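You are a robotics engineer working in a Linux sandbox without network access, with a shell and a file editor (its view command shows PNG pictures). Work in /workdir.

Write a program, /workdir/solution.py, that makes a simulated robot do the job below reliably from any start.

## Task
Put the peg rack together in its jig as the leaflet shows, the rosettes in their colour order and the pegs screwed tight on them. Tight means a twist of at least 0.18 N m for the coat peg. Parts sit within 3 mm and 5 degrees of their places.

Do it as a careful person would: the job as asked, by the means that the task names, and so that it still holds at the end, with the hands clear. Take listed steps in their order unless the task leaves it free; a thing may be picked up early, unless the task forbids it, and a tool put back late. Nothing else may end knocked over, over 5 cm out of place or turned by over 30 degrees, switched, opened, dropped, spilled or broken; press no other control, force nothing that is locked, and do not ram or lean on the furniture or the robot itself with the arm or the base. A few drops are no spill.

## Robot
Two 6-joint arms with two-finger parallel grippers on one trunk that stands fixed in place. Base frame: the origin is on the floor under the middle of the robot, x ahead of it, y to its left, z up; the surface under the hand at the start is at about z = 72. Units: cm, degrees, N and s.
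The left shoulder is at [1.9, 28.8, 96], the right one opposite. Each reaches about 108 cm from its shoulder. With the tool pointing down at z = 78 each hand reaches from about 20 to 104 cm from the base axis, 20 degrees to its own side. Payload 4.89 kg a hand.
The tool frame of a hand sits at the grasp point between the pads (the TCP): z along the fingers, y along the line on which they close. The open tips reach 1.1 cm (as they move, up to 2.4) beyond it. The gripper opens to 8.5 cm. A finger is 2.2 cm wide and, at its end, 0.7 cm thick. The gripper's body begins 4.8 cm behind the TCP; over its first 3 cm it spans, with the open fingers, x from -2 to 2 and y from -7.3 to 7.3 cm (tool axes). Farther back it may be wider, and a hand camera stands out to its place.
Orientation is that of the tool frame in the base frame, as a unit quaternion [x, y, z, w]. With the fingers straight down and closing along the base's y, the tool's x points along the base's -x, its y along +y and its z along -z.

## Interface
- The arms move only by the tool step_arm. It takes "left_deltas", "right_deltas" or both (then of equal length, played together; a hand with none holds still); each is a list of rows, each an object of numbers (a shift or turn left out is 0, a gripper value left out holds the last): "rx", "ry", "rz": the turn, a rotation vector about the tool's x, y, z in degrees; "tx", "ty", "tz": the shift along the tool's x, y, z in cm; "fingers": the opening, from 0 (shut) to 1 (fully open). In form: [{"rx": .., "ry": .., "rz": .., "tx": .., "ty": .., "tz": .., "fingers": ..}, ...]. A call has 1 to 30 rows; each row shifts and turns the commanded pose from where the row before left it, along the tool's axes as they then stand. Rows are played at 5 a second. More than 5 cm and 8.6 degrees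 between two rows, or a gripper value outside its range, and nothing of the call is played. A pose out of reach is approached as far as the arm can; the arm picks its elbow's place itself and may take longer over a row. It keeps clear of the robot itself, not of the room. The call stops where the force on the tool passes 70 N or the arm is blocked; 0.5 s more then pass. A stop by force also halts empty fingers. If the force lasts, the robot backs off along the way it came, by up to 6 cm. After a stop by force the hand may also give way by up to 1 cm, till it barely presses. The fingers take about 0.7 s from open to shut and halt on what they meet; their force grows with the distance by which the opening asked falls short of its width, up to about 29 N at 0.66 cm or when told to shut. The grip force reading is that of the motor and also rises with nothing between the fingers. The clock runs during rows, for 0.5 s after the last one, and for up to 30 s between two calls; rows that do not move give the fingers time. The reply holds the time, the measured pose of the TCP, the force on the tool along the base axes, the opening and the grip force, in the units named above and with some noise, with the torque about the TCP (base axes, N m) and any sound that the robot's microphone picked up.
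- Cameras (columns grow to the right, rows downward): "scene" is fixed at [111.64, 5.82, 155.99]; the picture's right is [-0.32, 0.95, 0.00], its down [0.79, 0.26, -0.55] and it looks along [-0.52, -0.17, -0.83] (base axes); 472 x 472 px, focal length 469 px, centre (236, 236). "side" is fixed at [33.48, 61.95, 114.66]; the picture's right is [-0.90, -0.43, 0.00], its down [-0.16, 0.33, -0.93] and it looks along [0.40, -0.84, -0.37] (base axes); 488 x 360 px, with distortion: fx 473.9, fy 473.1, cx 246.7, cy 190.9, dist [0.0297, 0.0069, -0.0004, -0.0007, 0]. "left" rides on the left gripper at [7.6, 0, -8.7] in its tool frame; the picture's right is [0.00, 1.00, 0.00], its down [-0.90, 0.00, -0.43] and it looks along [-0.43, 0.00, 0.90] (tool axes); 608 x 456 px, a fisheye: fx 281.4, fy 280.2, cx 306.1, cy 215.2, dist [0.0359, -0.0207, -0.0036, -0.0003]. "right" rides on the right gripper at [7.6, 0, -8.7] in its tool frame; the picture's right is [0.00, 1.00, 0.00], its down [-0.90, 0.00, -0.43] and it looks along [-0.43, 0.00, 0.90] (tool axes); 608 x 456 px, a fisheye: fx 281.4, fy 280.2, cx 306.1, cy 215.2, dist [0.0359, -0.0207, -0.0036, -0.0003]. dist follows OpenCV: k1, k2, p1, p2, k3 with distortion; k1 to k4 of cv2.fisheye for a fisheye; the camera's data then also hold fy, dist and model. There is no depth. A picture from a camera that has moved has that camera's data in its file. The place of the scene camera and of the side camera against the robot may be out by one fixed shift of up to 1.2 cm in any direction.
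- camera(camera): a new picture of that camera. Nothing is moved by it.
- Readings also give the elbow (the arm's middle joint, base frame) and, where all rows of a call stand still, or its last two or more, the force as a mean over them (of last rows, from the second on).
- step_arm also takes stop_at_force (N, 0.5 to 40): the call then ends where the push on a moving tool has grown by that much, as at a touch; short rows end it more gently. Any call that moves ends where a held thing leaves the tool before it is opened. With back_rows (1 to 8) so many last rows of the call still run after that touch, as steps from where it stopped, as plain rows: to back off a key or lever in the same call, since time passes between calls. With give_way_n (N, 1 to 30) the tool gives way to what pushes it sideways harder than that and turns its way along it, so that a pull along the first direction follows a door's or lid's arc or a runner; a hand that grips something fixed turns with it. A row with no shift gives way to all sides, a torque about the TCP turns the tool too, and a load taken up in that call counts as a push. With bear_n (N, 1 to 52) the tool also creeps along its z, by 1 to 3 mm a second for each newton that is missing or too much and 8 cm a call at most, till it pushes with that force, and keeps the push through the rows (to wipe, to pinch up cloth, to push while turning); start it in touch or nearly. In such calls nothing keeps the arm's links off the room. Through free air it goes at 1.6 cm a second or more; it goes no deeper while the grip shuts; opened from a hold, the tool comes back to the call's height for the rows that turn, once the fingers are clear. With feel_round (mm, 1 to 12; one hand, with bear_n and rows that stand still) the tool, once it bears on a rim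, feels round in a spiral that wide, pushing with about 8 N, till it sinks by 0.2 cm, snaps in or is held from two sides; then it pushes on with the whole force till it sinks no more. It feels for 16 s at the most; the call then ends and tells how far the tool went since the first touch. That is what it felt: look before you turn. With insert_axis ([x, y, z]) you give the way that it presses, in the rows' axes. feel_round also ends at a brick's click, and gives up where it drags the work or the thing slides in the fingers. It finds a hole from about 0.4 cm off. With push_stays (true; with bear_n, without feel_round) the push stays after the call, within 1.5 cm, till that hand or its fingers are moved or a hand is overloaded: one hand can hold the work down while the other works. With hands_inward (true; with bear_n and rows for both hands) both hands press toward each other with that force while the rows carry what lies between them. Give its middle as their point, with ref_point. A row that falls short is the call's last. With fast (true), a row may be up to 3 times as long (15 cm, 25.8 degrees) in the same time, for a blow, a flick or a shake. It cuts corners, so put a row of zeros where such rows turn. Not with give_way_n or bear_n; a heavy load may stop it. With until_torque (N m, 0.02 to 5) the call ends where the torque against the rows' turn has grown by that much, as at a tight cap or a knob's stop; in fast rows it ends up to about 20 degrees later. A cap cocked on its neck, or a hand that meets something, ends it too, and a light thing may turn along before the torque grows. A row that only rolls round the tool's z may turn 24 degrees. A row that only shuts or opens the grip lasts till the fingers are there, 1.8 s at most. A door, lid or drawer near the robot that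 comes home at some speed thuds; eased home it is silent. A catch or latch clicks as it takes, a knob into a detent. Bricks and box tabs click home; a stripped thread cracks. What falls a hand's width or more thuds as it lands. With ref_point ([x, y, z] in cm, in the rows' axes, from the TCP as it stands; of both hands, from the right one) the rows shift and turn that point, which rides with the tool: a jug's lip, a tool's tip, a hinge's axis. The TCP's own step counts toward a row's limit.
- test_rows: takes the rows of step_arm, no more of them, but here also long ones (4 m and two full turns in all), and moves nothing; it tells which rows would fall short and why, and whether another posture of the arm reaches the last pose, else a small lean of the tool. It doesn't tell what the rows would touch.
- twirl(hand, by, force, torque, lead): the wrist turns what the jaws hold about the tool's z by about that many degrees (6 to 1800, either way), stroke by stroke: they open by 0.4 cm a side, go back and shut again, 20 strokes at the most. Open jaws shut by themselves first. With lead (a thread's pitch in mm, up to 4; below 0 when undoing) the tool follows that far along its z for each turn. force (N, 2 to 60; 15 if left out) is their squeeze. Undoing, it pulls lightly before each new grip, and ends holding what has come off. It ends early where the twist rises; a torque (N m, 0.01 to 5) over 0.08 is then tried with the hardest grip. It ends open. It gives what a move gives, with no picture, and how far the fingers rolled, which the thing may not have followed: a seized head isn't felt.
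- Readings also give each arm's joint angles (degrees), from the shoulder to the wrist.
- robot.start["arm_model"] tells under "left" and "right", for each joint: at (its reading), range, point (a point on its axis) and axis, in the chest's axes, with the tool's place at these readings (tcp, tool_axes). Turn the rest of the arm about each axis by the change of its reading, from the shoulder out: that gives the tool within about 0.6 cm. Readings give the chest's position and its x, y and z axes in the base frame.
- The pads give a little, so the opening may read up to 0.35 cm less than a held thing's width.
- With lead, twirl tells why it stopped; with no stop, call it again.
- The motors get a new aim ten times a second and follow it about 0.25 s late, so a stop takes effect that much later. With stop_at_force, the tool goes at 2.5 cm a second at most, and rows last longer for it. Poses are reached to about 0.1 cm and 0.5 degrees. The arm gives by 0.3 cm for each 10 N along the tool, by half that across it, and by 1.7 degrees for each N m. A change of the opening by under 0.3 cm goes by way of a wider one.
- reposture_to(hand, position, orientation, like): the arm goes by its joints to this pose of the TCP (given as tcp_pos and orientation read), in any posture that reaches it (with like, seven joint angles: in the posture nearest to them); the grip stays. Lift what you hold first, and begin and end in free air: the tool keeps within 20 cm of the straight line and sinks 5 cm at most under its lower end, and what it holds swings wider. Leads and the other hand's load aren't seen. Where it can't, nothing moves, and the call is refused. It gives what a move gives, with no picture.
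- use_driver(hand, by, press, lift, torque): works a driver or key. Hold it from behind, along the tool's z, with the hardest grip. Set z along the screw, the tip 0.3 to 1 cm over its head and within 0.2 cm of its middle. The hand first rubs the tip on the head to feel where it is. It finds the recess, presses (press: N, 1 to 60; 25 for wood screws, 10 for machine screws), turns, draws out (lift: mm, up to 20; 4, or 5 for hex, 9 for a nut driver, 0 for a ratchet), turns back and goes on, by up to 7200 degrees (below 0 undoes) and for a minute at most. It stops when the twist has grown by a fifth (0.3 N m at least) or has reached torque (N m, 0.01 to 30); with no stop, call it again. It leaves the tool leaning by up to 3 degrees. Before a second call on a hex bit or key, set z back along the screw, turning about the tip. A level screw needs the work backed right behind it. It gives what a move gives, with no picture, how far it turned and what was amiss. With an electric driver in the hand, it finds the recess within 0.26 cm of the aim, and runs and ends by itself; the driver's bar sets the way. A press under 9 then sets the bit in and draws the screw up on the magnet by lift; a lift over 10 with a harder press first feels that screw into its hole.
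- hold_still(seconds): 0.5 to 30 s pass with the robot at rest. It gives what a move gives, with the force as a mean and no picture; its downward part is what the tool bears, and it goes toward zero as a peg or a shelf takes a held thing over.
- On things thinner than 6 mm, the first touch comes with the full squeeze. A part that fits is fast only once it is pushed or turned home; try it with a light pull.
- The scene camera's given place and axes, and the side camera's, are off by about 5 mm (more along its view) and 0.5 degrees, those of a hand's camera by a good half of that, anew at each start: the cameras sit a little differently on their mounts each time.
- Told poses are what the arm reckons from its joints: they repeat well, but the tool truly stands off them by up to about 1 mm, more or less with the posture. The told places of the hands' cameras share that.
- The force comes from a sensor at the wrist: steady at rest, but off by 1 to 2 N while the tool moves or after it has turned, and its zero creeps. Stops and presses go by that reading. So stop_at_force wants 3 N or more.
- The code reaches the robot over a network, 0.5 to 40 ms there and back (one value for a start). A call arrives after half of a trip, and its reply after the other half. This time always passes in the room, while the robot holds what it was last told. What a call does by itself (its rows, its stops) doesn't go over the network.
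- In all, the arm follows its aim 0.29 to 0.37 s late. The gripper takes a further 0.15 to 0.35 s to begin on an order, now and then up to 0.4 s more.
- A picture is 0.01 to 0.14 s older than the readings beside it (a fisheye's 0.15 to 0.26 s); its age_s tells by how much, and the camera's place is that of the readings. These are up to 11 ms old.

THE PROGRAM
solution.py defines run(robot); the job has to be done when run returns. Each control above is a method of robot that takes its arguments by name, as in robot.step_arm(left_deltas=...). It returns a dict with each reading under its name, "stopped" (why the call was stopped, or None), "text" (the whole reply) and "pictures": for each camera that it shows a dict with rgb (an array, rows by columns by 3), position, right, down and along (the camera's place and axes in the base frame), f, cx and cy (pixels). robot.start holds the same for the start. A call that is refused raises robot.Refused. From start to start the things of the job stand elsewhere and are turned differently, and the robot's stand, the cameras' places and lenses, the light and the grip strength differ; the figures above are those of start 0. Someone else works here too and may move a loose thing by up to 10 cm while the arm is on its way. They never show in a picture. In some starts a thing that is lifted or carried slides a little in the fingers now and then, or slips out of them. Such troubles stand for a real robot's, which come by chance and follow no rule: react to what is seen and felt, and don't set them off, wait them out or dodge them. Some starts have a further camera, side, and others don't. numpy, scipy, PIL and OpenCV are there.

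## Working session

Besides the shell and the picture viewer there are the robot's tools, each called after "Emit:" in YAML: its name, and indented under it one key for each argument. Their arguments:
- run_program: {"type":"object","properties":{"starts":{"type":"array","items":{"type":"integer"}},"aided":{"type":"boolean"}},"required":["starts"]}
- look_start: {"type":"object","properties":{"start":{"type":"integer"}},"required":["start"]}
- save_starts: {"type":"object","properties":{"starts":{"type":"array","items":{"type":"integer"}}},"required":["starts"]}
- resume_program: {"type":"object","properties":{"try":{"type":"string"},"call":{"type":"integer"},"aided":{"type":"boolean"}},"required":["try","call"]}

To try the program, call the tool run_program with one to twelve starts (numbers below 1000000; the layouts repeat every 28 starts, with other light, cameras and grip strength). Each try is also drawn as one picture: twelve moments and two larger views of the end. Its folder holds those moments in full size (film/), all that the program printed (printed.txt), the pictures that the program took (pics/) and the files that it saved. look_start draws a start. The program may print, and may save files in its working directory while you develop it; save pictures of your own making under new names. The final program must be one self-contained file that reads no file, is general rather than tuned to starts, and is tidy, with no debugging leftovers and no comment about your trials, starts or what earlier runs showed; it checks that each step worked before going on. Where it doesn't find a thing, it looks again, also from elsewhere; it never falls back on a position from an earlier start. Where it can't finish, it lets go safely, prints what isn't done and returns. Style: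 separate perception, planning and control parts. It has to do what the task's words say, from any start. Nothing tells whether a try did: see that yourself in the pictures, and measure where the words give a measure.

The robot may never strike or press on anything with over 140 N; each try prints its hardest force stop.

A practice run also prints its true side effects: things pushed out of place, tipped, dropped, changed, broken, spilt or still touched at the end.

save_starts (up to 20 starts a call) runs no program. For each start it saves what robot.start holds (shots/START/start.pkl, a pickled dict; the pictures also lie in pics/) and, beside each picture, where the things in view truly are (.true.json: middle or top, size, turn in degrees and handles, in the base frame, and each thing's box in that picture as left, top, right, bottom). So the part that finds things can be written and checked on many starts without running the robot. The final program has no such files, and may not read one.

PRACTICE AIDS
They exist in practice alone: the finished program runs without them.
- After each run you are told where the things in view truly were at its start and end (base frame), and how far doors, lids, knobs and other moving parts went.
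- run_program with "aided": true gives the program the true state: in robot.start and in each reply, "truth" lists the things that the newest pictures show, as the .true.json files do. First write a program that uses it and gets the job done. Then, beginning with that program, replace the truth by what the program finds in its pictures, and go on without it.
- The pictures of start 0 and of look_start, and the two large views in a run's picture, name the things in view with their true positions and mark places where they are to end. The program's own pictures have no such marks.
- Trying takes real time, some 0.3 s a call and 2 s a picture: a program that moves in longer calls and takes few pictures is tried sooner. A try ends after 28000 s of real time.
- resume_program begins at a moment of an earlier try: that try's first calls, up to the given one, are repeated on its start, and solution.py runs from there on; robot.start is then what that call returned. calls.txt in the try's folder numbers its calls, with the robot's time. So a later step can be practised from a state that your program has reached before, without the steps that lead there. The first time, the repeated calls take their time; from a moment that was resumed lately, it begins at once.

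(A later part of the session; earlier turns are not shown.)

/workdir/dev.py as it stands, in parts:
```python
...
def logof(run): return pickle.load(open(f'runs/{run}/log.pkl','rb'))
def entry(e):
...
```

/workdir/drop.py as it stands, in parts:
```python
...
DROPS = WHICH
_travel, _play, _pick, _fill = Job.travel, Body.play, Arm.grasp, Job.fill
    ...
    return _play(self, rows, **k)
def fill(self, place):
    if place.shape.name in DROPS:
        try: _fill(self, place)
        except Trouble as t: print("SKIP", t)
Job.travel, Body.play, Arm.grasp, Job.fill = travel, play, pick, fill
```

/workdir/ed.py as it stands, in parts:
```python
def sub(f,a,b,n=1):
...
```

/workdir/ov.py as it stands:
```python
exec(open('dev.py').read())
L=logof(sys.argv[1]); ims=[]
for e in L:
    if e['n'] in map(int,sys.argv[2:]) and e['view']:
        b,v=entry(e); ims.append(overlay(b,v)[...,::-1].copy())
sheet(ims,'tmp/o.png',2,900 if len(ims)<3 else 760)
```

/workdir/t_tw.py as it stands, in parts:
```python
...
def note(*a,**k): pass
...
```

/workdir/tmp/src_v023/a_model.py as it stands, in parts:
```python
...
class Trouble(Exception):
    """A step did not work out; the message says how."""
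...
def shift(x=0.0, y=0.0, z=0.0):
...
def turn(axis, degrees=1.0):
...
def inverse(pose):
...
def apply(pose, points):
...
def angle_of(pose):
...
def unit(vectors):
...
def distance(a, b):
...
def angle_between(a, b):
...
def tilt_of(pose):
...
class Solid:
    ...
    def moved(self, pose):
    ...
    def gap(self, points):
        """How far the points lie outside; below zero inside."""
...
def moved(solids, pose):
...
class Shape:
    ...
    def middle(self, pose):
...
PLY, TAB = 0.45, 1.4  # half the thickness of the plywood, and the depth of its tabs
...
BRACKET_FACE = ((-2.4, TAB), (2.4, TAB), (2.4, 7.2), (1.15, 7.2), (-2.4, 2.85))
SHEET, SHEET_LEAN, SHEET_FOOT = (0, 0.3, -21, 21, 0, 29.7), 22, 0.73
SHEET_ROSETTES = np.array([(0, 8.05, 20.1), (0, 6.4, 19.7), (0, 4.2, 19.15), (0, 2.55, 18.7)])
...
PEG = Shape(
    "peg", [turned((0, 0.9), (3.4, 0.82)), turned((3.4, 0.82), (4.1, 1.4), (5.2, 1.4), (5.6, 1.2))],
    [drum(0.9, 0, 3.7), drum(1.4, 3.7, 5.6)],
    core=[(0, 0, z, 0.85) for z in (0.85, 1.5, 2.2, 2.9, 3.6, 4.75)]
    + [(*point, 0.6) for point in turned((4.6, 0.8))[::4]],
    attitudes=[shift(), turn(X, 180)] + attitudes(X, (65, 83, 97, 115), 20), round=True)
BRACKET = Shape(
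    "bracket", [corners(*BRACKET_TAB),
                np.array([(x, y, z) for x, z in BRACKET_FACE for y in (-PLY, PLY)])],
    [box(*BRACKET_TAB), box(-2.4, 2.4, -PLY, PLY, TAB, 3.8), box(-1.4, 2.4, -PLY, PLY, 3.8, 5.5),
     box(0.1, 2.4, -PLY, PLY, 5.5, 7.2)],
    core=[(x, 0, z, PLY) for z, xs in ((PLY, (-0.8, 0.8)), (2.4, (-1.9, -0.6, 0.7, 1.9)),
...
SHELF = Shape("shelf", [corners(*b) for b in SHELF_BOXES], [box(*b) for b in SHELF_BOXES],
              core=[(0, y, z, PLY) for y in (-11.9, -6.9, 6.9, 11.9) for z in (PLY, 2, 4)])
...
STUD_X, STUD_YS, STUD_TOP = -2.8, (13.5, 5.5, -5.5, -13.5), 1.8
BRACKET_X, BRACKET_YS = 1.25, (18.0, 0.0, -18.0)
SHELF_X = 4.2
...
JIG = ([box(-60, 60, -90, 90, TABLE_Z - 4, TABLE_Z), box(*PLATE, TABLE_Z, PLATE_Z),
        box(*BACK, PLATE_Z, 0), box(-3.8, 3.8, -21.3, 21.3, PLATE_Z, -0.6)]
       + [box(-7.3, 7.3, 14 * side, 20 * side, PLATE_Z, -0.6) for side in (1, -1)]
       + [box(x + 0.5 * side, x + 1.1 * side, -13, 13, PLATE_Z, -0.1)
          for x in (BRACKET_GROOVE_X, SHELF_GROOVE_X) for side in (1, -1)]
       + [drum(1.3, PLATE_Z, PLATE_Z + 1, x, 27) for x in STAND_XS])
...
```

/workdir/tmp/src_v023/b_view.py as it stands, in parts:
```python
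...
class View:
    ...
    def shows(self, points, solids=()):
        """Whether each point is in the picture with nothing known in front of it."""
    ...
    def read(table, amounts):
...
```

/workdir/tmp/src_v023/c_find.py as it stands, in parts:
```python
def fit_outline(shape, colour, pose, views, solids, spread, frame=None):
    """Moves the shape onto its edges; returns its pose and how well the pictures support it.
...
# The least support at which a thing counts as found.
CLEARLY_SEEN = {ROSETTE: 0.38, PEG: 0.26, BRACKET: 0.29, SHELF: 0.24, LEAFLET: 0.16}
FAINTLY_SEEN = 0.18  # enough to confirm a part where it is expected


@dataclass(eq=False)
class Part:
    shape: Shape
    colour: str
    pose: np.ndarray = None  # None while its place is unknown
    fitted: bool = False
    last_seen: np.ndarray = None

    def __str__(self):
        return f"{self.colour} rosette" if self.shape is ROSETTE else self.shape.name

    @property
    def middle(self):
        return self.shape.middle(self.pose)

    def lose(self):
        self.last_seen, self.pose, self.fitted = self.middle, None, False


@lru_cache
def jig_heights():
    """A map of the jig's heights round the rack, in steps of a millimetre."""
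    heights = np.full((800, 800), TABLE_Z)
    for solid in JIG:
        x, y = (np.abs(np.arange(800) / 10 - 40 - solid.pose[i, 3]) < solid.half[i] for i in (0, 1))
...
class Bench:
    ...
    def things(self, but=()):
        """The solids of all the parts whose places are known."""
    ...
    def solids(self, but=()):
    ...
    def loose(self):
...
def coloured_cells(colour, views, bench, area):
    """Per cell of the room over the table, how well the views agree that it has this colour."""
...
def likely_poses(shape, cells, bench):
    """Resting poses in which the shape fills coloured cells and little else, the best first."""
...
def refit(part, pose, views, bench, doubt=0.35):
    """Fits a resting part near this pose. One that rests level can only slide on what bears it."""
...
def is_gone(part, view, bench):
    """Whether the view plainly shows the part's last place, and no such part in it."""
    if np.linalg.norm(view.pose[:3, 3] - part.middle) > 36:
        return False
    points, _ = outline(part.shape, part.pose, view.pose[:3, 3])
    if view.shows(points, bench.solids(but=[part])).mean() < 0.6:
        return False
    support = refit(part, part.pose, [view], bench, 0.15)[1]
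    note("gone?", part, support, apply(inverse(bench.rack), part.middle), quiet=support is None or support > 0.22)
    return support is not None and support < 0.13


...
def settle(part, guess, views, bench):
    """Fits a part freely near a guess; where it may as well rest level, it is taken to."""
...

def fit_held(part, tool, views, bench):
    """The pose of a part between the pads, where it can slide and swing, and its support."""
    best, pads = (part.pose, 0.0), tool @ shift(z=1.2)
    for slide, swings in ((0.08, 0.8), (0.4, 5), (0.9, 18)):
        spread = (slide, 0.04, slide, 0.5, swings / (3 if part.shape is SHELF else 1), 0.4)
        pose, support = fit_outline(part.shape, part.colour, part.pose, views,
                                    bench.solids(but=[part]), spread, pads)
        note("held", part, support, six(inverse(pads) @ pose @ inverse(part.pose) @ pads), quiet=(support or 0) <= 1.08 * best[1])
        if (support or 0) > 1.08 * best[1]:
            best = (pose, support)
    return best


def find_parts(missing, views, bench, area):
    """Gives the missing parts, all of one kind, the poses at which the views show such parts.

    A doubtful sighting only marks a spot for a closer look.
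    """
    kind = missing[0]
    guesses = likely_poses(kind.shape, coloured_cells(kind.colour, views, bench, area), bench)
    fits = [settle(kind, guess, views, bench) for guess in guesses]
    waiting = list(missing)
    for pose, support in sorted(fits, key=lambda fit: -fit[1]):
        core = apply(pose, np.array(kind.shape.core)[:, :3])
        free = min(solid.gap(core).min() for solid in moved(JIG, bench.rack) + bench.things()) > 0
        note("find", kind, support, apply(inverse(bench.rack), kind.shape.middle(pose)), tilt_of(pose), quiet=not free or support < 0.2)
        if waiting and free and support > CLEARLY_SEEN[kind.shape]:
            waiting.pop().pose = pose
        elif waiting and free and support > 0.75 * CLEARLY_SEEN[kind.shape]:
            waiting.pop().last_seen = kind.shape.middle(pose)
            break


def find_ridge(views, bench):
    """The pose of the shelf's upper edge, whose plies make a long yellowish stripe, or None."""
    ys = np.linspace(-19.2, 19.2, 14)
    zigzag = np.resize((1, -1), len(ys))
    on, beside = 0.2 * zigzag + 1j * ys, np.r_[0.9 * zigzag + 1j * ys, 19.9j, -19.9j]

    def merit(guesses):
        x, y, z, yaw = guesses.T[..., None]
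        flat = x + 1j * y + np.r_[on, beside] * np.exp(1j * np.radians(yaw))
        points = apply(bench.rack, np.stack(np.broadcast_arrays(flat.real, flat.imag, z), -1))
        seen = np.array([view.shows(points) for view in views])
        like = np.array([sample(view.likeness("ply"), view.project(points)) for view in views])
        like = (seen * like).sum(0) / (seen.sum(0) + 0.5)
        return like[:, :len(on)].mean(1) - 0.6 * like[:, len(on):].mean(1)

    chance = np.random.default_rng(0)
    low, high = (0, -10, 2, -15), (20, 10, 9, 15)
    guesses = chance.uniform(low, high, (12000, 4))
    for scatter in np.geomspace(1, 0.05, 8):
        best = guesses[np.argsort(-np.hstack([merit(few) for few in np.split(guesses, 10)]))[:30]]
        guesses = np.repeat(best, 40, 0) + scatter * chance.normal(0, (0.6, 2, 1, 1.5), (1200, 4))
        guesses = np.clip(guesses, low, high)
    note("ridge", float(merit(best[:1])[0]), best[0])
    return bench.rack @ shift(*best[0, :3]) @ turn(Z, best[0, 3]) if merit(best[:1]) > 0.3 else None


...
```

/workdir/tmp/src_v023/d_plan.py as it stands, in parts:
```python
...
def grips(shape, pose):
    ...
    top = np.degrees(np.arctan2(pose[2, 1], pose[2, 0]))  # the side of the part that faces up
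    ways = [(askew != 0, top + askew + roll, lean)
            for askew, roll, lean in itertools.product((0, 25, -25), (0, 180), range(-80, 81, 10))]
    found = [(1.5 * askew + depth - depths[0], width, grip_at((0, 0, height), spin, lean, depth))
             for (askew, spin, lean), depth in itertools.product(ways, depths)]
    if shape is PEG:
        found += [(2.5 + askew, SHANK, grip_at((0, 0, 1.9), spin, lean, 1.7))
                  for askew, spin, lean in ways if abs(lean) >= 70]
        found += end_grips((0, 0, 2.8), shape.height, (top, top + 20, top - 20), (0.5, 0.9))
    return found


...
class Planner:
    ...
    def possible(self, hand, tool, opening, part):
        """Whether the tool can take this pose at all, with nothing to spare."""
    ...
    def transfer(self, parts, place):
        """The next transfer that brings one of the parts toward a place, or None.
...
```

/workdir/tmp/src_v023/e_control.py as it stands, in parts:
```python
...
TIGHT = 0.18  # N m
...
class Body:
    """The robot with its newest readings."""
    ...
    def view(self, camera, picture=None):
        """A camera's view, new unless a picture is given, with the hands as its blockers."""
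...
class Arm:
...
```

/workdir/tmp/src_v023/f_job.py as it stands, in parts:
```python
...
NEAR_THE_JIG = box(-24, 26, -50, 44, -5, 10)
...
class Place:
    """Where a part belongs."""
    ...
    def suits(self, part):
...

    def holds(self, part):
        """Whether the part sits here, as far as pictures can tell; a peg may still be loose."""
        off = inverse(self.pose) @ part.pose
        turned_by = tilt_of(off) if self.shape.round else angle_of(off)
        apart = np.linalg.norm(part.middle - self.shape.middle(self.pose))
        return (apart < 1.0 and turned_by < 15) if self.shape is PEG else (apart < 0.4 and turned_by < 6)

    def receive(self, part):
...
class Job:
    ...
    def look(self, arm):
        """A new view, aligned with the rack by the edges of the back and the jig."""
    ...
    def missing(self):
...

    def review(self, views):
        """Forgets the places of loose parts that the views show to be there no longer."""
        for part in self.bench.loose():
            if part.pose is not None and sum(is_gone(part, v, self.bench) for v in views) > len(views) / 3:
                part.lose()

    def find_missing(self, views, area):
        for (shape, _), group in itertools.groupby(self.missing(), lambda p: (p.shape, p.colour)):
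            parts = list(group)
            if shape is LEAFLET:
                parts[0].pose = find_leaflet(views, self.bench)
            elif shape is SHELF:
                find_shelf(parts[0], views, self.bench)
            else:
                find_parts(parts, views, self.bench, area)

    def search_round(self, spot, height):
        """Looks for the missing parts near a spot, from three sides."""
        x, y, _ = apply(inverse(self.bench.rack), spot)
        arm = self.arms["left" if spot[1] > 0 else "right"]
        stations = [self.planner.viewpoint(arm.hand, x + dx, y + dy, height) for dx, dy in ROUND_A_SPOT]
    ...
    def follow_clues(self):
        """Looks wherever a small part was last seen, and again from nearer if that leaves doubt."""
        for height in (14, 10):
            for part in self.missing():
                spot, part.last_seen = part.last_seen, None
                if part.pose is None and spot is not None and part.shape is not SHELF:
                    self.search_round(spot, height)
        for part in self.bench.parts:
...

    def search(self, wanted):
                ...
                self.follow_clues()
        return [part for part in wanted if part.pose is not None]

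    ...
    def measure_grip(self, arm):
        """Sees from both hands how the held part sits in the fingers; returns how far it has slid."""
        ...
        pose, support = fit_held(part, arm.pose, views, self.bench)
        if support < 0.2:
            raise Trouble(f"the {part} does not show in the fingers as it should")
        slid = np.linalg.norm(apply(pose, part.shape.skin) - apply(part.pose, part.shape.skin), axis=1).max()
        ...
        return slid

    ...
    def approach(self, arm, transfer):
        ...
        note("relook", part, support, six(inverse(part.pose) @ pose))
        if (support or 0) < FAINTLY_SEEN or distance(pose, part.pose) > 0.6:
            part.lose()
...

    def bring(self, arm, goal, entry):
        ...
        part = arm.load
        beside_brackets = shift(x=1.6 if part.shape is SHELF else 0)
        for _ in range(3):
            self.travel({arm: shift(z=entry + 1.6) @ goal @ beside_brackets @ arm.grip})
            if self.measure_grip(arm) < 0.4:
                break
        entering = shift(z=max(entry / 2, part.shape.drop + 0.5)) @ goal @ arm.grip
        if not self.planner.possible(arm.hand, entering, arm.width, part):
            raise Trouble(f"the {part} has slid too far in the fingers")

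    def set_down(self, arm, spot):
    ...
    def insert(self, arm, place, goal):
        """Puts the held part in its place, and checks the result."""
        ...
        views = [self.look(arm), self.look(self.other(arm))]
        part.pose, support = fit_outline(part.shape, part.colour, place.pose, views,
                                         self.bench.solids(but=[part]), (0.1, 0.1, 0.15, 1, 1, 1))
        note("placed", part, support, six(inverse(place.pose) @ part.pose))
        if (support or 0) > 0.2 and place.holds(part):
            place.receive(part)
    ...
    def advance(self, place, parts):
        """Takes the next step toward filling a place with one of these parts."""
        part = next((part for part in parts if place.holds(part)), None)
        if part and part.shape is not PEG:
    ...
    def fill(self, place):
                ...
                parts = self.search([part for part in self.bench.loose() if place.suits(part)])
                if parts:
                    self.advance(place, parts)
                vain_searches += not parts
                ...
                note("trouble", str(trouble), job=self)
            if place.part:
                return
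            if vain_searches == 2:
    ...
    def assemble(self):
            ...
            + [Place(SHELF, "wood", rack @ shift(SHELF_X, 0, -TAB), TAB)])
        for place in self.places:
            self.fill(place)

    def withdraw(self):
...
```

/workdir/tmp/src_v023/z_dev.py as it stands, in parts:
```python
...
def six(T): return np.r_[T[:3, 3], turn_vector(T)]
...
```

View /workdir/tmp/o.png

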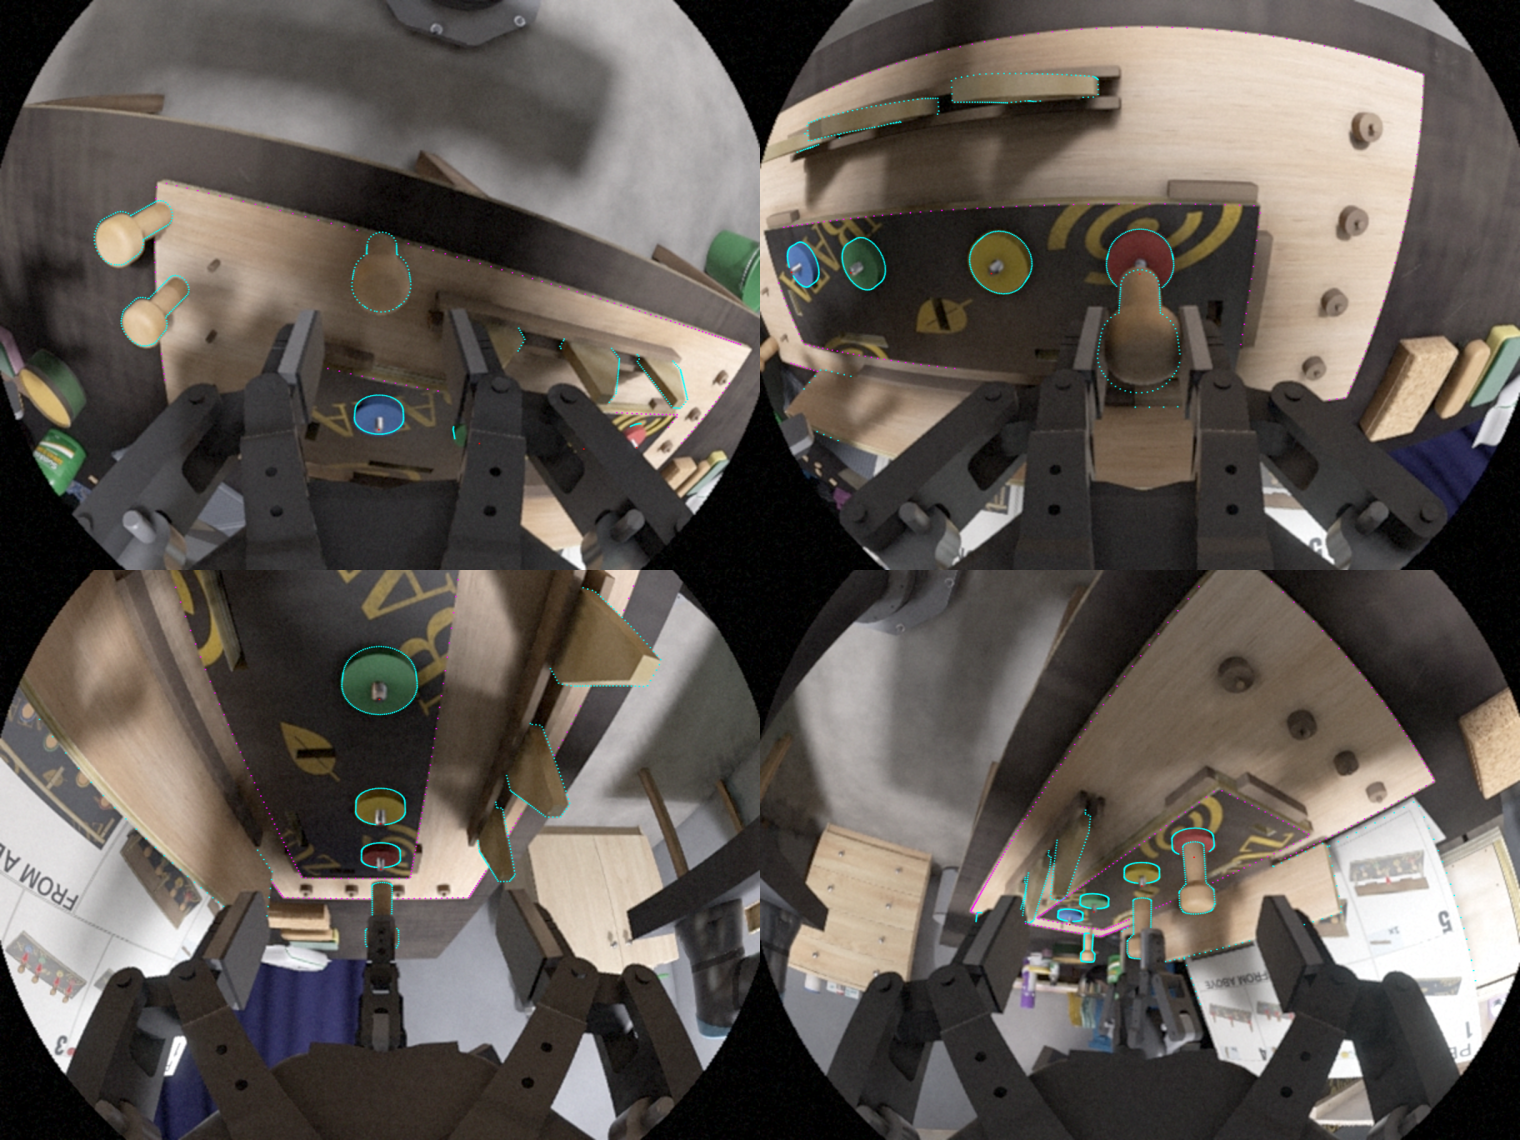

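```bash
cd /workdir && grep -H "relook" runs/01[6-9]*/notes.txt runs/02*/notes.txt | sed 's/runs.//; s/.notes.txt:/ /; s/  */ /g; s/\(red\|blue\|green\|yellow\) rosette/rosette/' | awk '$7<0.25' | sort -k7 -n | cut -c1-150 | head -50; grep -h "gone?" runs/01[6-9]*/notes.txt runs/02*/notes.txt | sed 's/\(red\|blue\|green\|yellow\) rosette/rosette/' | awk '{print $5, $6}' | sort | uniq -c | awk '{printf "%s:%s x%s  ", $2,$3,$1}'
```

```text
023_start411 [256 p60 554s] relook peg 0.16 [ 0.01 0.09 0.1 0.85 -1.43 -0.11] | true-believed [-0.45 -1.12 -0.03] tilt 93
021_start1006 [302 p67 627s] relook shelf 0.18 [-0.06 -0. 0. 0. 0. -0. ]
023_start412 [469 p124 901s] relook shelf 0.18 [-0.04 0.02 0. 0. 0. -0. ] | true-believed [-0.03 -0.01 -0. ] tilt 0
022_start402 [379 p149 703s] relook shelf 0.19 [ 0.04 0. -0.01 0.03 -2.25 -0.11] | true-believed [ 1.24 -0.14 0.49] tilt 26
023_start410 [130 p40 238s] relook peg 0.19 [ 0.14 0.02 -0. 0. 0. -0. ] | true-believed [ 0.11 -0.1 0. ] tilt 0
023_start410 [114 p36 208s] relook peg 0.2 [ 0.15 0.05 0. -0. 0. -0. ] | true-believed [ 0.07 -0.02 0. ] tilt 0
021_start1000 [355 p75 766s] relook shelf 0.22 [-0.04 0. 0. 0. 0. -0. ]
bracket:0.01 x2  bracket:0.04 x3  bracket:0.06 x2  bracket:0.07 x1  bracket:0.09 x1  bracket:0.1 x1  bracket:0.18 x1  bracket:0.19 x1  bracket:0.2 x4  bracket:0.21 x1  bracket:0.22 x6  peg:0.02 x3  peg:0.03 x1  peg:0.04 x2  peg:0.13 x2  peg:0.15 x1  peg:0.16 x2  peg:0.17 x1  peg:0.18 x1  peg:0.19 x2  peg:0.2 x2  peg:0.21 x1  rosette:0.0 x1  rosette:0.01 x4  rosette:0.02 x13  rosette:0.03 x2  rosette:0.04 x1  rosette:0.05 x1  shelf:0.21 x1  
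```

```bash
cd /workdir && cat > /tmp/e.py <<'E'
import sys; sys.path.insert(0,'.')
from ed import sub
sub('a','''SHEET, SHEET_LEAN,''','''LEGS_SWAPPED = shift(2.4, 0, TAB) @ turn(unit(Z - X), 180) @ shift(-2.4, 0, -TAB)  # of a bracket
SHEET, SHEET_LEAN,''')
sub('c','''FAINTLY_SEEN = 0.18  # enough to confirm a part where it is expected
''','''FAINTLY_SEEN = 0.18  # enough to confirm a part where it is expected
BARELY_SEEN = 0.11  # what a part in deep shadow still has
''')
sub('c','''    last_seen: np.ndarray = None
''','''    last_seen: np.ndarray = None
    doubted: bool = False
''')
sub('c','''        self.last_seen, self.pose, self.fitted = self.middle, None, False
''','''        self.last_seen, self.pose, self.fitted = self.middle, None, False

    def confirm(self, support):
        """Whether this support confirms the part. A faint one may be shadow, and is doubted once."""
        confirmed = (support or 0) >= (BARELY_SEEN if self.doubted else FAINTLY_SEEN)
        self.doubted |= not confirmed
        return confirmed
''')
sub('c','support is not None and support < 0.13','support is not None and support < BARELY_SEEN')
sub('c','''def fit_held(''','''def right_way_round(part, pose, support, views, bench):
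    """A bracket looks much the same with its legs swapped; returns the better of the two fits."""
    if part.shape is BRACKET:
        swapped = pose @ LEGS_SWAPPED
        swapped, as_swapped = fit_outline(BRACKET, part.colour, swapped, views, bench.solids(but=[part]),
                                          (0.5, 0.05, 0.5, 1, 8, 1), swapped @ shift(z=BRACKET.height / 2))
        note("swapped", part, support, as_swapped, quiet=(as_swapped or 0) < 0.95 * (support or 0))
        if (as_swapped or 0) > 1.1 * (support or 0):
            return swapped, as_swapped
    return pose, support


def fit_placed(part, pose, views, bench):
    """Fits a part that should be sitting on its stud or in its slot."""
    fit = fit_outline(part.shape, part.colour, pose, views, bench.solids(but=[part]), (0.1, 0.1, 0.15, 1, 1, 1))
    return right_way_round(part, *fit, views, bench)


def fit_held(''')
sub('c','''            best = (pose, support)
    return best
''','''            best = (pose, support)
    return right_way_round(part, *best, views, bench)
''')
sub('d','(top, top + 20, top - 20), (0.5, 0.9))','top + np.arange(-24, 25, 12), (0.1, 0.5, 0.9))')
sub('f','''        if support < 0.2:
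            raise Trouble(f"the {part} does not show''','''        if not part.confirm(support):
            raise Trouble(f"the {part} does not show''')
sub('f','''        if (support or 0) < FAINTLY_SEEN or distance(pose, part.pose) > 0.6:''','''        if not part.confirm(support) or distance(pose, part.pose) > 0.6:''')
sub('f','''            if self.measure_grip(arm) < 0.4:
                break
        entering = shift(z=max(entry / 2, part.shape.drop + 0.5)) @ goal @ arm.grip
        if not self.planner.possible(arm.hand, entering, arm.width, part):
            raise Trouble(f"the {part} has slid too far in the fingers")
''','''            slid = self.measure_grip(arm)
            if not self.planner.possible(arm.hand, entering @ arm.grip, arm.width, part):
                raise Trouble(f"the {part} has slid too far in the fingers")
            if slid < 0.4:
                break
''')
sub('f','''        beside_brackets = shift(x=1.6 if part.shape is SHELF else 0)
''','''        beside_brackets = shift(x=1.6 if part.shape is SHELF else 0)
        entering = shift(z=max(entry / 2, part.shape.drop + 0.5)) @ goal
''')
sub('f','''        part.pose, support = fit_outline(part.shape, part.colour, place.pose, views,
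                                         self.bench.solids(but=[part]), (0.1, 0.1, 0.15, 1, 1, 1))
''','''        part.pose, support = fit_placed(part, place.pose, views, self.bench)
''')
sub('f','if (support or 0) > 0.2 and place.holds(part):','if part.confirm(support) and place.holds(part.pose):')
sub('f',('    def holds(self, part):','        return (apart < 1.0'),'''    def holds(self, pose):
        """Whether a part at this pose sits here, as far as pictures can tell; a peg may be loose."""
        off = inverse(self.pose) @ pose
        turned_by = tilt_of(off) if self.shape.round else angle_of(off)
        apart = np.linalg.norm(self.shape.middle(pose) - self.shape.middle(self.pose))
''')
sub('f','if place.holds(part)), None)','if place.holds(part.pose)), None)')
sub('f','''    def find_missing(self, views, area):
''','''    def find_in_slots(self, views):
        """Sees whether a missing bracket or shelf sits in an open slot."""
        for place, part in itertools.product(self.places, self.missing()):
            if place.suits(part) and not place.part and not part.shape.round and part.pose is None:
                pose, support = fit_placed(part, place.pose, views, self.bench)
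                note("in slot?", part, support, six(inverse(place.pose) @ pose))
                if (support or 0) > 1.15 * CLEARLY_SEEN[part.shape] and place.holds(pose):
                    place.receive(part)

    def find_missing(self, views, area):
        self.find_in_slots(views)
''')
E
cat ed.py; python3 /tmp/e.py; grep -n -A8 "def holds" src/f_job.py
```

```text
def sub(f,a,b,n=1):
    f='src/'+{'a':'a_model','b':'b_view','c':'c_find','d':'d_plan','e':'e_control','f':'f_job','z':'z_dev'}[f]+'.py'; s=open(f).read()
    if isinstance(a,tuple):
        i=s.index(a[0]); j=s.index(a[1],i) if a[1] else len(s); s=s[:i]+b+s[j:]
    else:
        assert s.count(a)==n,(s.count(a),a); s=s.replace(a,b)
    open(f,'w').write(s)
31:    def holds(self, pose):
32-        """Whether a part at this pose sits here, as far as pictures can tell; a peg may be loose."""
33-        off = inverse(self.pose) @ pose
34-        turned_by = tilt_of(off) if self.shape.round else angle_of(off)
35-        apart = np.linalg.norm(self.shape.middle(pose) - self.shape.middle(self.pose))
36-        return (apart < 1.0 and turned_by < 15) if self.shape is PEG else (apart < 0.4 and turned_by < 6)
37-
38-    def receive(self, part):
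39-        self.part, part.pose, part.fitted = part, self.pose, True
```

```bash
cd /workdir && cat > t_g.py <<'E'
exec(open('dev.py').read())
S=[]
def note(*a,**k):
    if a[0]=='gone?' and a[2] is not None: S.append((round(a[2],2),str(a[1]),run[5:],e['n']))
P=[]
for run in sorted(glob.glob('runs/021*')+glob.glob('runs/023*')):
    L=logof(run[5:])
    for e in L:
        if not e['view'] or not any(p[0]=='bracket' and p[3] for p in e['parts']): continue
        if any(a[4] is not None for a in e['arms'].values()): continue
        b,v=entry(e)
        for p in b.parts:
            if p.fitted and p.shape is BRACKET: is_gone(p,v,b)
    E=[e for e in L if e['view']][-2:]; b,v=entry(E[0]); _,w=entry(E[1]); b,_=entry(L[-1]); o=[]
    for p in b.parts:
        if p.fitted:
            q,s=fit_placed(p,p.pose,[v,w],b); o.append(f"{p.shape.name[0]}{s or 0:.2f}{'' if Place(p.shape,p.colour,p.pose,0).holds(q) else '!'}")
    print(run[5:],*o)
print(len(S),sorted(S)[:14])
E
python3 t_g.py
```

```text
021_start1000 s0.43 b0.36 b0.34 b0.30 p0.24 p0.33 p0.48 p0.31 r0.45 r0.56 r0.41 r0.38
021_start1001 s0.47 b0.30 b0.30 b0.39 p0.40 p0.31 p0.33 p0.33 r0.46 r0.50 r0.37 r0.42
021_start1002 s0.53 b0.34 b0.44 b0.32 p0.30 p0.45 p0.35 p0.29 r0.47 r0.47 r0.39 r0.41
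021_start1003 s0.51 b0.39 b0.45 b0.39 p0.45 p0.31 p0.28 p0.26 r0.47 r0.60 r0.38 r0.39
021_start1004 s0.56 b0.43 b0.35! b0.36 p0.34 p0.30 p0.27 p0.22 r0.43 r0.56 r0.40 r0.43
021_start1005 s0.48 b0.38 b0.41 b0.31 p0.27 p0.34 p0.28 p0.00 r0.47 r0.60 r0.38 r0.37
021_start1006 s0.46 b0.25 b0.34 b0.34 p0.37 p0.28 p0.32 p0.24 r0.45 r0.57 r0.39 r0.39
021_start1007 s0.53 b0.31 b0.37 b0.36 p0.31 p0.37 p0.26 p0.19 r0.42 r0.59 r0.38 r0.39
023_start410 s0.43 b0.41 b0.32 b0.19 p0.12 p0.21 p0.42 p0.37 r0.23 r0.40 r0.45 r0.44
023_start411 s0.44 b0.36 b0.35 b0.23 p0.00 p0.42 p0.33 p0.35 r0.25 r0.55 r0.45 r0.42
023_start412 s0.53 b0.26 b0.23 b0.37 p0.32 p0.23 p0.38 p0.00 r0.42 r0.55 r0.33 r0.37
023_start413 s0.45 b0.32 b0.35 b0.25 p0.13 p0.40 p0.33 p0.34 r0.22 r0.52 r0.43 r0.42
023_start414 s0.48 b0.35 b0.17 b0.37 p0.37 p0.12 p0.41 p0.26 r0.26 r0.34 r0.46 r0.38
023_start415 s0.50 b0.37 b0.35 b0.34 p0.40 p0.34 p0.28 p0.23 r0.48 r0.60 r0.39 r0.40
023_start416 b0.48 b0.45 p0.37 p0.31 p0.32 r0.41 r0.53 r0.32 r0.43
023_start417 s0.50 b0.30 b0.18! b0.35 p0.28 p0.29 p0.28 p0.38 r0.36 r0.60 r0.40 r0.37
204 [(0.1, 'bracket', '023_start417', 464), (0.2, 'bracket', '023_start417', 452), (0.21, 'bracket', '023_start417', 449), (0.21, 'bracket', '023_start417', 461), (0.25, 'bracket', '023_start417', 458), (0.27, 'bracket', '023_start412', 476), (0.27, 'bracket', '023_start414', 328), (0.27, 'bracket', '023_start414', 361), (0.28, 'bracket', '023_start416', 445), (0.28, 'bracket', '023_start416', 448), (0.28, 'bracket', '023_start417', 382), (0.28, 'bracket', '023_start417', 448), (0.29, 'bracket', '023_start413', 411), (0.29, 'bracket', '023_start415', 407)]
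```

```bash
cd /workdir && cat > t_tw2.py <<'E'
exec(open('dev.py').read())
import re
def note(*a,**k):
    if a[0]=='swapped': out.append(f"{f['n']}:{a[2] or 0:.2f}/{a[3] or 0:.2f}")
for run in sorted(glob.glob('runs/018*')+glob.glob('runs/021*')+glob.glob('runs/023*')):
    L=logof(run[5:]); out=[]; N=[int(n) for n in re.findall(r'\[(\d+) p\d+ \d+s\] placed bracket',open(run+'/notes.txt').read())]
    for e,f in zip(L,L[1:]):
        if not(e['view'] and f['view'] and f['n'] in N): continue
        b,v=entry(e); _,w=entry(f)
        p=max([p for p in b.parts if p.shape is BRACKET and not p.fitted and p.pose is not None],key=lambda p:-abs((inverse(b.rack)@p.pose)[0,3]-1.25))
        y=min(BRACKET_YS,key=lambda y:abs(y-(inverse(b.rack)@p.pose)[1,3]))
        fit_placed(p,b.rack@shift(BRACKET_X,y,-TAB),[v,w],b)
    print(run[5:],*out)
E
python3 t_tw2.py
```

```text
018_start100 243:0.50/0.31 259:0.44/0.34 277:0.46/0.34
018_start110 328:0.43/0.34 344:0.50/0.36 361:0.46/0.33
018_start113 262:0.47/0.36 278:0.44/0.30 294:0.44/0.30
018_start202 288:0.40/0.28 306:0.45/0.33 323:0.46/0.33
018_start204 242:0.48/0.34 258:0.43/0.32 276:0.45/0.32
018_start206 302:0.47/0.37 318:0.48/0.35 336:0.46/0.35
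018_start207 286:0.41/0.31 303:0.49/0.34 320:0.46/0.32
018_start210 246:0.47/0.35 263:0.46/0.36 280:0.43/0.31
018_start211 244:0.48/0.34 261:0.45/0.34 277:0.44/0.33
021_start1000 317:0.47/0.34 334:0.44/0.34 352:0.45/0.32
021_start1001 265:0.50/0.36 282:0.45/0.34 299:0.45/0.33
021_start1002 243:0.42/0.33 260:0.47/0.34 278:0.48/0.35
021_start1003 243:0.45/0.33 260:0.49/0.36 277:0.46/0.33
021_start1004 277:0.50/0.37 295:0.50/0.35 312:0.47/0.33
021_start1005 244:0.42/0.32 260:0.48/0.35 278:0.45/0.33
021_start1006 264:0.41/0.34 281:0.46/0.36 299:0.46/0.35
021_start1007 264:0.47/0.36 281:0.47/0.34 299:0.46/0.32
023_start410 398:0.41/0.34 416:0.47/0.36 498:0.46/0.34
023_start411 380:0.43/0.33 396:0.49/0.35 435:0.44/0.35
023_start412 413:0.48/0.29 429:0.47/0.34 466:0.46/0.33
023_start413 351:0.43/0.31 369:0.42/0.27 473:0.45/0.33
023_start414 309:0.38/0.31 325:0.45/0.33 376:0.45/0.33
023_start415 343:0.49/0.36 360:0.48/0.33 398:0.45/0.34
023_start416 425:0.51/0.37 443:0.48/0.33
023_start417 343:0.40/0.34 360:0.46/0.34 438:0.35/0.42
```

```bash
cd /workdir && cat > t_tw3.py <<'E'
exec(open('dev.py').read())
def note(*a,**k):
    if a[0] in('swapped',) or (a[0]=='find' and not k['quiet']): print('  ',*a)
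for run,n0,n1 in (('023_start410',374,380),('023_start417',383,397),('023_start417',284,290),('023_start417',361,375)):
    E=[e for e in logof(run) if e['view'] and n0<=e['n']<=n1]; V=[entry(e)[1] for e in E]; b=entry(E[-1])[0]
    M=[p for p in b.parts if p.pose is None]; print(run,len(V),len(M))
    find_parts(M,V,b,NEAR_THE_JIG.moved(b.rack)); p=M[0]
    if p.pose is not None:
        V=sorted(V,key=lambda v:distance(v.pose,p.pose))[:6]
        q,s=refit(p,p.pose,V,b); q,s=right_way_round(p,q,s,V,b); print(apply(inverse(b.rack),BRACKET.middle(q)),tilt_of(q),s)
        for d in (0,-1.4):
            q,s=settle(p,shift(z=d)@p.pose@LEGS_SWAPPED,V,b); print(d,apply(inverse(b.rack),BRACKET.middle(q)),tilt_of(q),s)
E
python3 t_tw3.py; python3 tt.py 023_start410 bracket | sed -n 4,5p
```

```text
023_start410 3 1
   find bracket 0.20954558244153548 [15.41 40.9  -1.54] 128.86455160338704
023_start417 10 1
   find bracket 0.30187168877256976 [ 5.32 15.57  3.6 ] 5.7304156345604183e-11
   swapped bracket 0.26644941909937503 0.20545347539014258
[ 5.32 15.57  3.6 ] 5.7304156345604183e-11 0.26644941909937503
0 [ 5.1  15.57  4.19] 90.0965981734586 0.2079226955270451
-1.4 [ 5.71 15.64  2.35] 89.99999999994291 0.2561226589100997
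023_start417 3 1
   find bracket 0.22064918823181395 [14.61 41.46 -1.  ] 78.37919910723477
023_start417 10 1
   find bracket 0.22642248224808226 [ 6.55 15.79  2.53] 110.85317894782
376 bracket [-13.8  18.3   0.6] y -2.0 t 90 [-1.8  3. ]
397 bracket [ 1.3 18.   2.2] y 1.0 t 0 [-1.4  5.8]
```

```bash
cd /workdir && sed -i "s/find_parts(M,V,b,NEAR_THE_JIG.moved(b.rack))/find_parts(M,V,b,drum(17,-5,10,-5,15).moved(b.rack))/; s/,('023_start417',383,397).*):/,('023_start410',431,445)):/" t_tw3.py && python3 t_tw3.py; python3 ov.py 023_start410 376 378 380
```

```text
023_start410 3 1
   find bracket 0.3042237544304869 [-11.94  18.11   1.8 ] 5.7303734899292715e-11
   swapped bracket 0.2848214005549139 0.21456153650456722
[-11.94  18.11   1.8 ] 5.7303734899292715e-11 0.2848214005549139
0 [-12.21  18.15   1.6 ] 89.23585144006556 0.210599245070498
-1.4 [-12.04  18.19   0.55] 89.99999999994296 0.24303950260199705
023_start410 10 1
```

View /workdir/tmp/o.png

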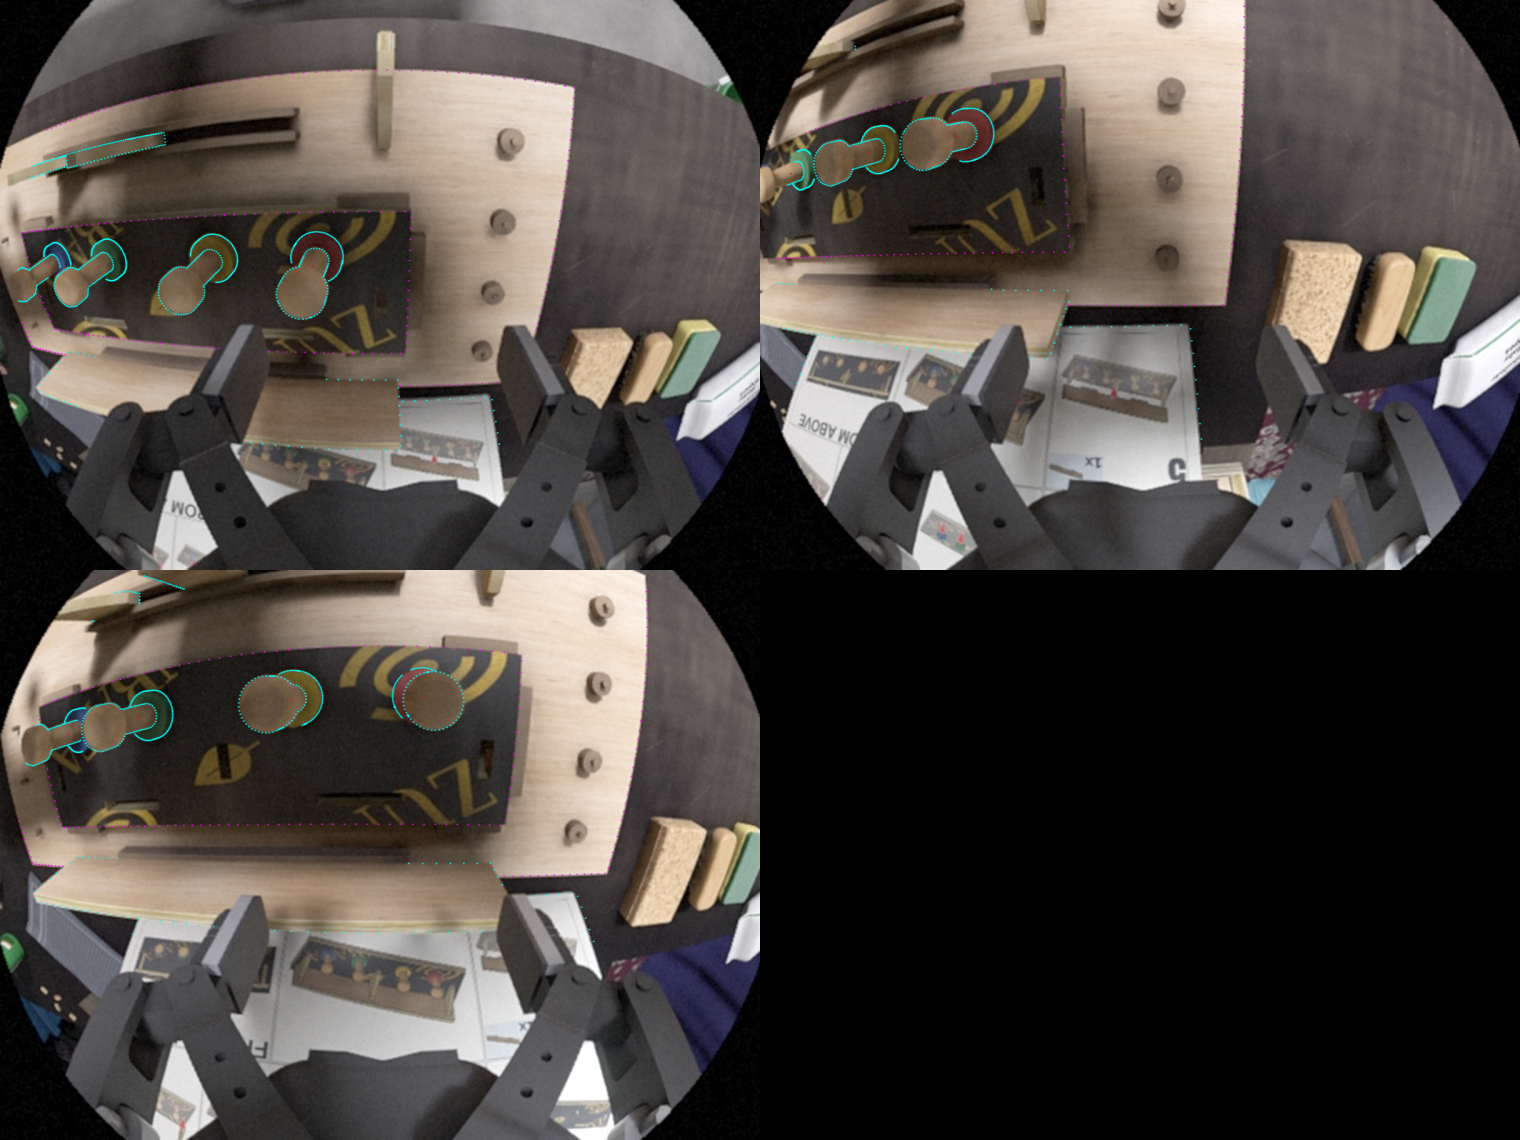

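```bash
cd /workdir && cat > /tmp/e.py <<'E'
import sys; sys.path.insert(0,'.')
from ed import sub
sub('c',('def find_parts(','def find_ridge'),'''def seen_from_two_sides(points, views):
    ways = [view.pose[:3, 3] - points.mean(0) for view in views if view.shows(points).mean() > 0.7]
    return any(angle_between(*pair) > 15 for pair in itertools.combinations(ways, 2))


def find_parts(missing, views, bench, area):
    """Gives the missing parts, all of one kind, the poses at which the views show such parts.

    A doubtful sighting only marks a spot for a closer look.
    """
    kind, waiting = missing[0], list(missing)
    guesses = likely_poses(kind.shape, coloured_cells(kind.colour, views, bench, area), bench)
    fits = [settle(kind, guess, views, bench) for guess in guesses]
    for pose, support in sorted(fits, key=lambda fit: -fit[1]):
        if not waiting or support < 0.75 * CLEARLY_SEEN[kind.shape]:
            break
        core = apply(pose, np.array(kind.shape.core)[:, :3])
        if min(solid.gap(core).min() for solid in moved(JIG, bench.rack) + bench.things()) <= 0:
            continue
        note("find", kind, support, apply(inverse(bench.rack), kind.shape.middle(pose)), tilt_of(pose), seen_from_two_sides(core, views))
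        if support < CLEARLY_SEEN[kind.shape] or not seen_from_two_sides(core, views):
            waiting.pop().last_seen = kind.shape.middle(pose)
            break
        waiting.pop().pose = pose


''')
sub('c','PEG: 0.26,','PEG: 0.25,')
sub('f','for height in (14, 10):','for height in (14, 12, 10):')
sub('f','''        return [part for part in wanted if part.pose is not None]''','''        return [part for part in wanted if part.pose is not None and not part.fitted]''')
sub('f','''    @property
    def done(self):
        return self.part is not None and (self.shape is not PEG or self.twist >= TIGHT)
''','''    @property
    def filled(self):
        return self.part is not None and self.part.fitted and self.holds(self.part.pose)

    @property
    def done(self):
        return self.filled and (self.shape is not PEG or self.twist >= TIGHT)
''')
sub('f',('    def review(self','    def find_missing'),'''    def review(self, views):
        """Forgets the places of parts that the views show to be there no longer.

        Of the fitted parts, only a bracket can be knocked out of its place.
        """
        for part in self.bench.parts:
            if (part.pose is not None and (part.shape is BRACKET or part in self.bench.loose())
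                    and sum(is_gone(part, view, self.bench) for view in views) > len(views) / 3):
                part.lose()

    def find_in_slots(self, views):
        """Sees whether a missing bracket or shelf sits in one of the open slots."""
        for place, part in itertools.product(self.places, self.missing()):
            if place.suits(part) and not (place.filled or part.fitted or part.shape.round):
                pose, support = fit_placed(part, place.pose, views, self.bench)
                note("in slot?", part, support, six(inverse(place.pose) @ pose))
                if (support or 0) > 1.15 * CLEARLY_SEEN[part.shape] and place.holds(pose):
                    place.receive(part)

''')
sub('f','''                if parts:
                    self.advance(place, parts)''','''                if parts and not place.filled:
                    self.advance(place, parts)''')
sub('f','''            if place.part:
                return''','''            if place.filled:
                return''')
sub('f','''        for place in self.places:
            self.fill(place)
''','''        for _ in range(2 * len(self.places)):
            place = next((place for place in self.places if not place.filled), None)
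            if place is None:
                return
            self.fill(place)
''')
E
python3 /tmp/e.py; python3 - <<'E'
s=open('/workdir/drop.py').read()
i=s.index('def fill(self, place):')
s=s[:i]+'''def fill(self, place):
    try:
        if place.shape.name not in DROPS: raise Trouble("")
        _fill(self, place)
    except Trouble as t: str(t) and print("SKIP", t); self.places.remove(place)
Job.travel, Body.play, Arm.grasp, Job.fill = travel, play, pick, fill
'''
open('/workdir/drop.py','w').write(s)
E
cat > t_sv.py <<'E'
exec(open('dev.py').read())
def note(*a,**k):
    if a[0]=='find' and (not a[-1] or a[2]<.3): print('  ',*a)
    if a[0]=='in slot?': out.append(f"{a[1].shape.name[0]}{a[2] or 0:.2f}")
for run in sorted(glob.glob('runs/021*')+glob.glob('runs/023*')):
    L=[e for e in logof(run[5:]) if e['view']]; out=[]
    for e,f,g in zip(L,L[1:],L[2:]):
        b=entry(g)[0]; M=[p for p in b.parts if p.pose is None and not p.shape.round]
        if not M or L.index(e)%3: continue
        j=Job.__new__(Job); j.bench=b; j.places=[Place(BRACKET,'ply',b.rack@shift(BRACKET_X,y,-TAB),TAB) for y in BRACKET_YS]+[Place(SHELF,'wood',b.rack@shift(SHELF_X,0,-TAB),TAB)]
        for pl in j.places:
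            for p in b.parts:
                if p.fitted and pl.suits(p) and pl.holds(p.pose): pl.receive(p)
        j.find_in_slots([entry(x)[1] for x in (e,f,g)])
    if out: print(run[5:],*sorted(out)[::-1][:4],*sorted(o for o in out if o[0]=='b')[::-1][:5])
E
sed -i 's/L.index(e)%3/e["n"]%3/' t_sv.py; python3 t_sv.py; python3 t_tw3.py; python3 /tmp/a.py | head -4
```

```text
023_start410 s0.13 s0.09 s0.09 s0.04 b0.13 b0.12 b0.11 b0.08
023_start411 b0.08 b0.06 b0.05 b0.05 b0.08 b0.06 b0.05 b0.05 b0.05
023_start412 s0.18 s0.16 s0.12 s0.00 b0.10 b0.07 b0.06 b0.06 b0.06
023_start413 b0.09 b0.06 b0.05 b0.04 b0.09 b0.06 b0.05 b0.04 b0.04
023_start415 s0.17 s0.14 s0.08 s0.00 b0.05 b0.02 b0.02
023_start416 b0.33 b0.28 b0.07 b0.05 b0.33 b0.28 b0.07 b0.05 b0.05
023_start417 s0.06 s0.01 b0.28 b0.09 b0.28 b0.09 b0.08 b0.08 b0.08
023_start410 3 1
278 [   7.69  -17.78    0.13    3.37 -128.96 -120.3 ] [-0.07  1.   -0.07]
[0.01 0.59] 5.6 24 [inf, 0.0]
[0.01 0.59] 5.6 24 [inf, inf]
[0.01 0.3 ] 5.6 13 [inf, inf]Traceback (most recent call last):
  File "/workdir/t_tw3.py", line 7, in <module>
    find_parts(M,V,b,drum(17,-5,10,-5,15).moved(b.rack)); p=M[0]
    ~~~~~~~~~~^^^^^^^^^^^^^^^^^^^^^^^^^^^^^^^^^^^^^^^^^^
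  File "src/c_find.py", line 328, in find_parts
    note("find", kind, support, apply(inverse(bench.rack), kind.shape.middle(pose)), tilt_of(pose), seen_from_two_sides(core, views))
    ~~~~^^^^^^^^^^^^^^^^^^^^^^^^^^^^^^^^^^^^^^^^^^^^^^^^^^^^^^^^^^^^^^^^^^^^^^^^^^^^^^^^^^^^^^^^^^^^^^^^^^^^^^^^^^^^^^^^^^^^^^^^^^^^^
  File "/workdir/t_tw3.py", line 3, in note
    if a[0] in('swapped',) or (a[0]=='find' and not k['quiet']): print('  ',*a)
                                                    ~^^^^^^^^^
KeyError: 'quiet'
```

```bash
cd /workdir && cat > /tmp/e.py <<'E'
import sys; sys.path.insert(0,'.')
from ed import sub
sub('d','if gap < 0.1 or over_jig < 0.04:','if gap < 0.1 or over_jig < -0.1:')
sub('d','return (strain + 2 * max(0.0, 1.5 - gap) ** 2\n','return (strain + 2 * max(0.0, 1.5 - gap) ** 2 + 5 * (over_jig < 0.04)\n')
E
python3 /tmp/e.py; sed -i "s/ and not k\['quiet'\]//" t_tw3.py; python3 t_tw3.py; cat >> /tmp/a.py <<'E'
t=time.time(); tr=pl.transfer([p],b.rack@shift(STUD_X,-13.5,.8)); print(tr and (pl.cost,tr.width,tr.final,six(inverse(b.rack)@tr.goal)),time.time()-t)
E
python3 /tmp/a.py | tail -1; (python3 t_mc.py peg 0 20 > /tmp/m1 & python3 t_mc.py peg 20 40 > /tmp/m2; wait); cat /tmp/m1 /tmp/m2 | grep -c ^ok; grep -h FAIL /tmp/m1 /tmp/m2
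```

```text
023_start410 3 1
   find bracket 0.3042237544304869 [-11.94  18.11   1.8 ] 5.7303734899292715e-11 False
023_start410 10 1
(np.float64(19.557279818113678), np.float64(5.6), False, array([ -8.72, -22.5 ,  -0.9 ,  46.58, -73.32, -52.65])) 34.01095938682556
34
FAIL 2 L23 [-10.7 2.8 0.9] z[ 0.5 -0.8 0. ] up[0. 1. 0.] none 23s
FAIL 14 L4 [-9. -3.8 0.3] z[ 0.7 0.6 -0.3] up[ 0. -1. -0.3] none 35s
FAIL 24 L10 [ -7.2 -10.7 -0. ] z[-0. 1. 0.3] up[0. 1. 0.3] none 23s
FAIL 28 L18 [ 6.8 -0.7 0.5] z[-0.2 0.8 0.5] up[ 0. -0.8 0.5] none 31s
FAIL 35 L2 [-5.5 9.2 1.3] z[-0.3 -0.9 0.1] up[0. 1. 0.1] none 35s
FAIL 36 L10 [-7.8 6. 0.3] z[0.5 0.7 0.5] up[0. 0.9 0.5] none 24s
```

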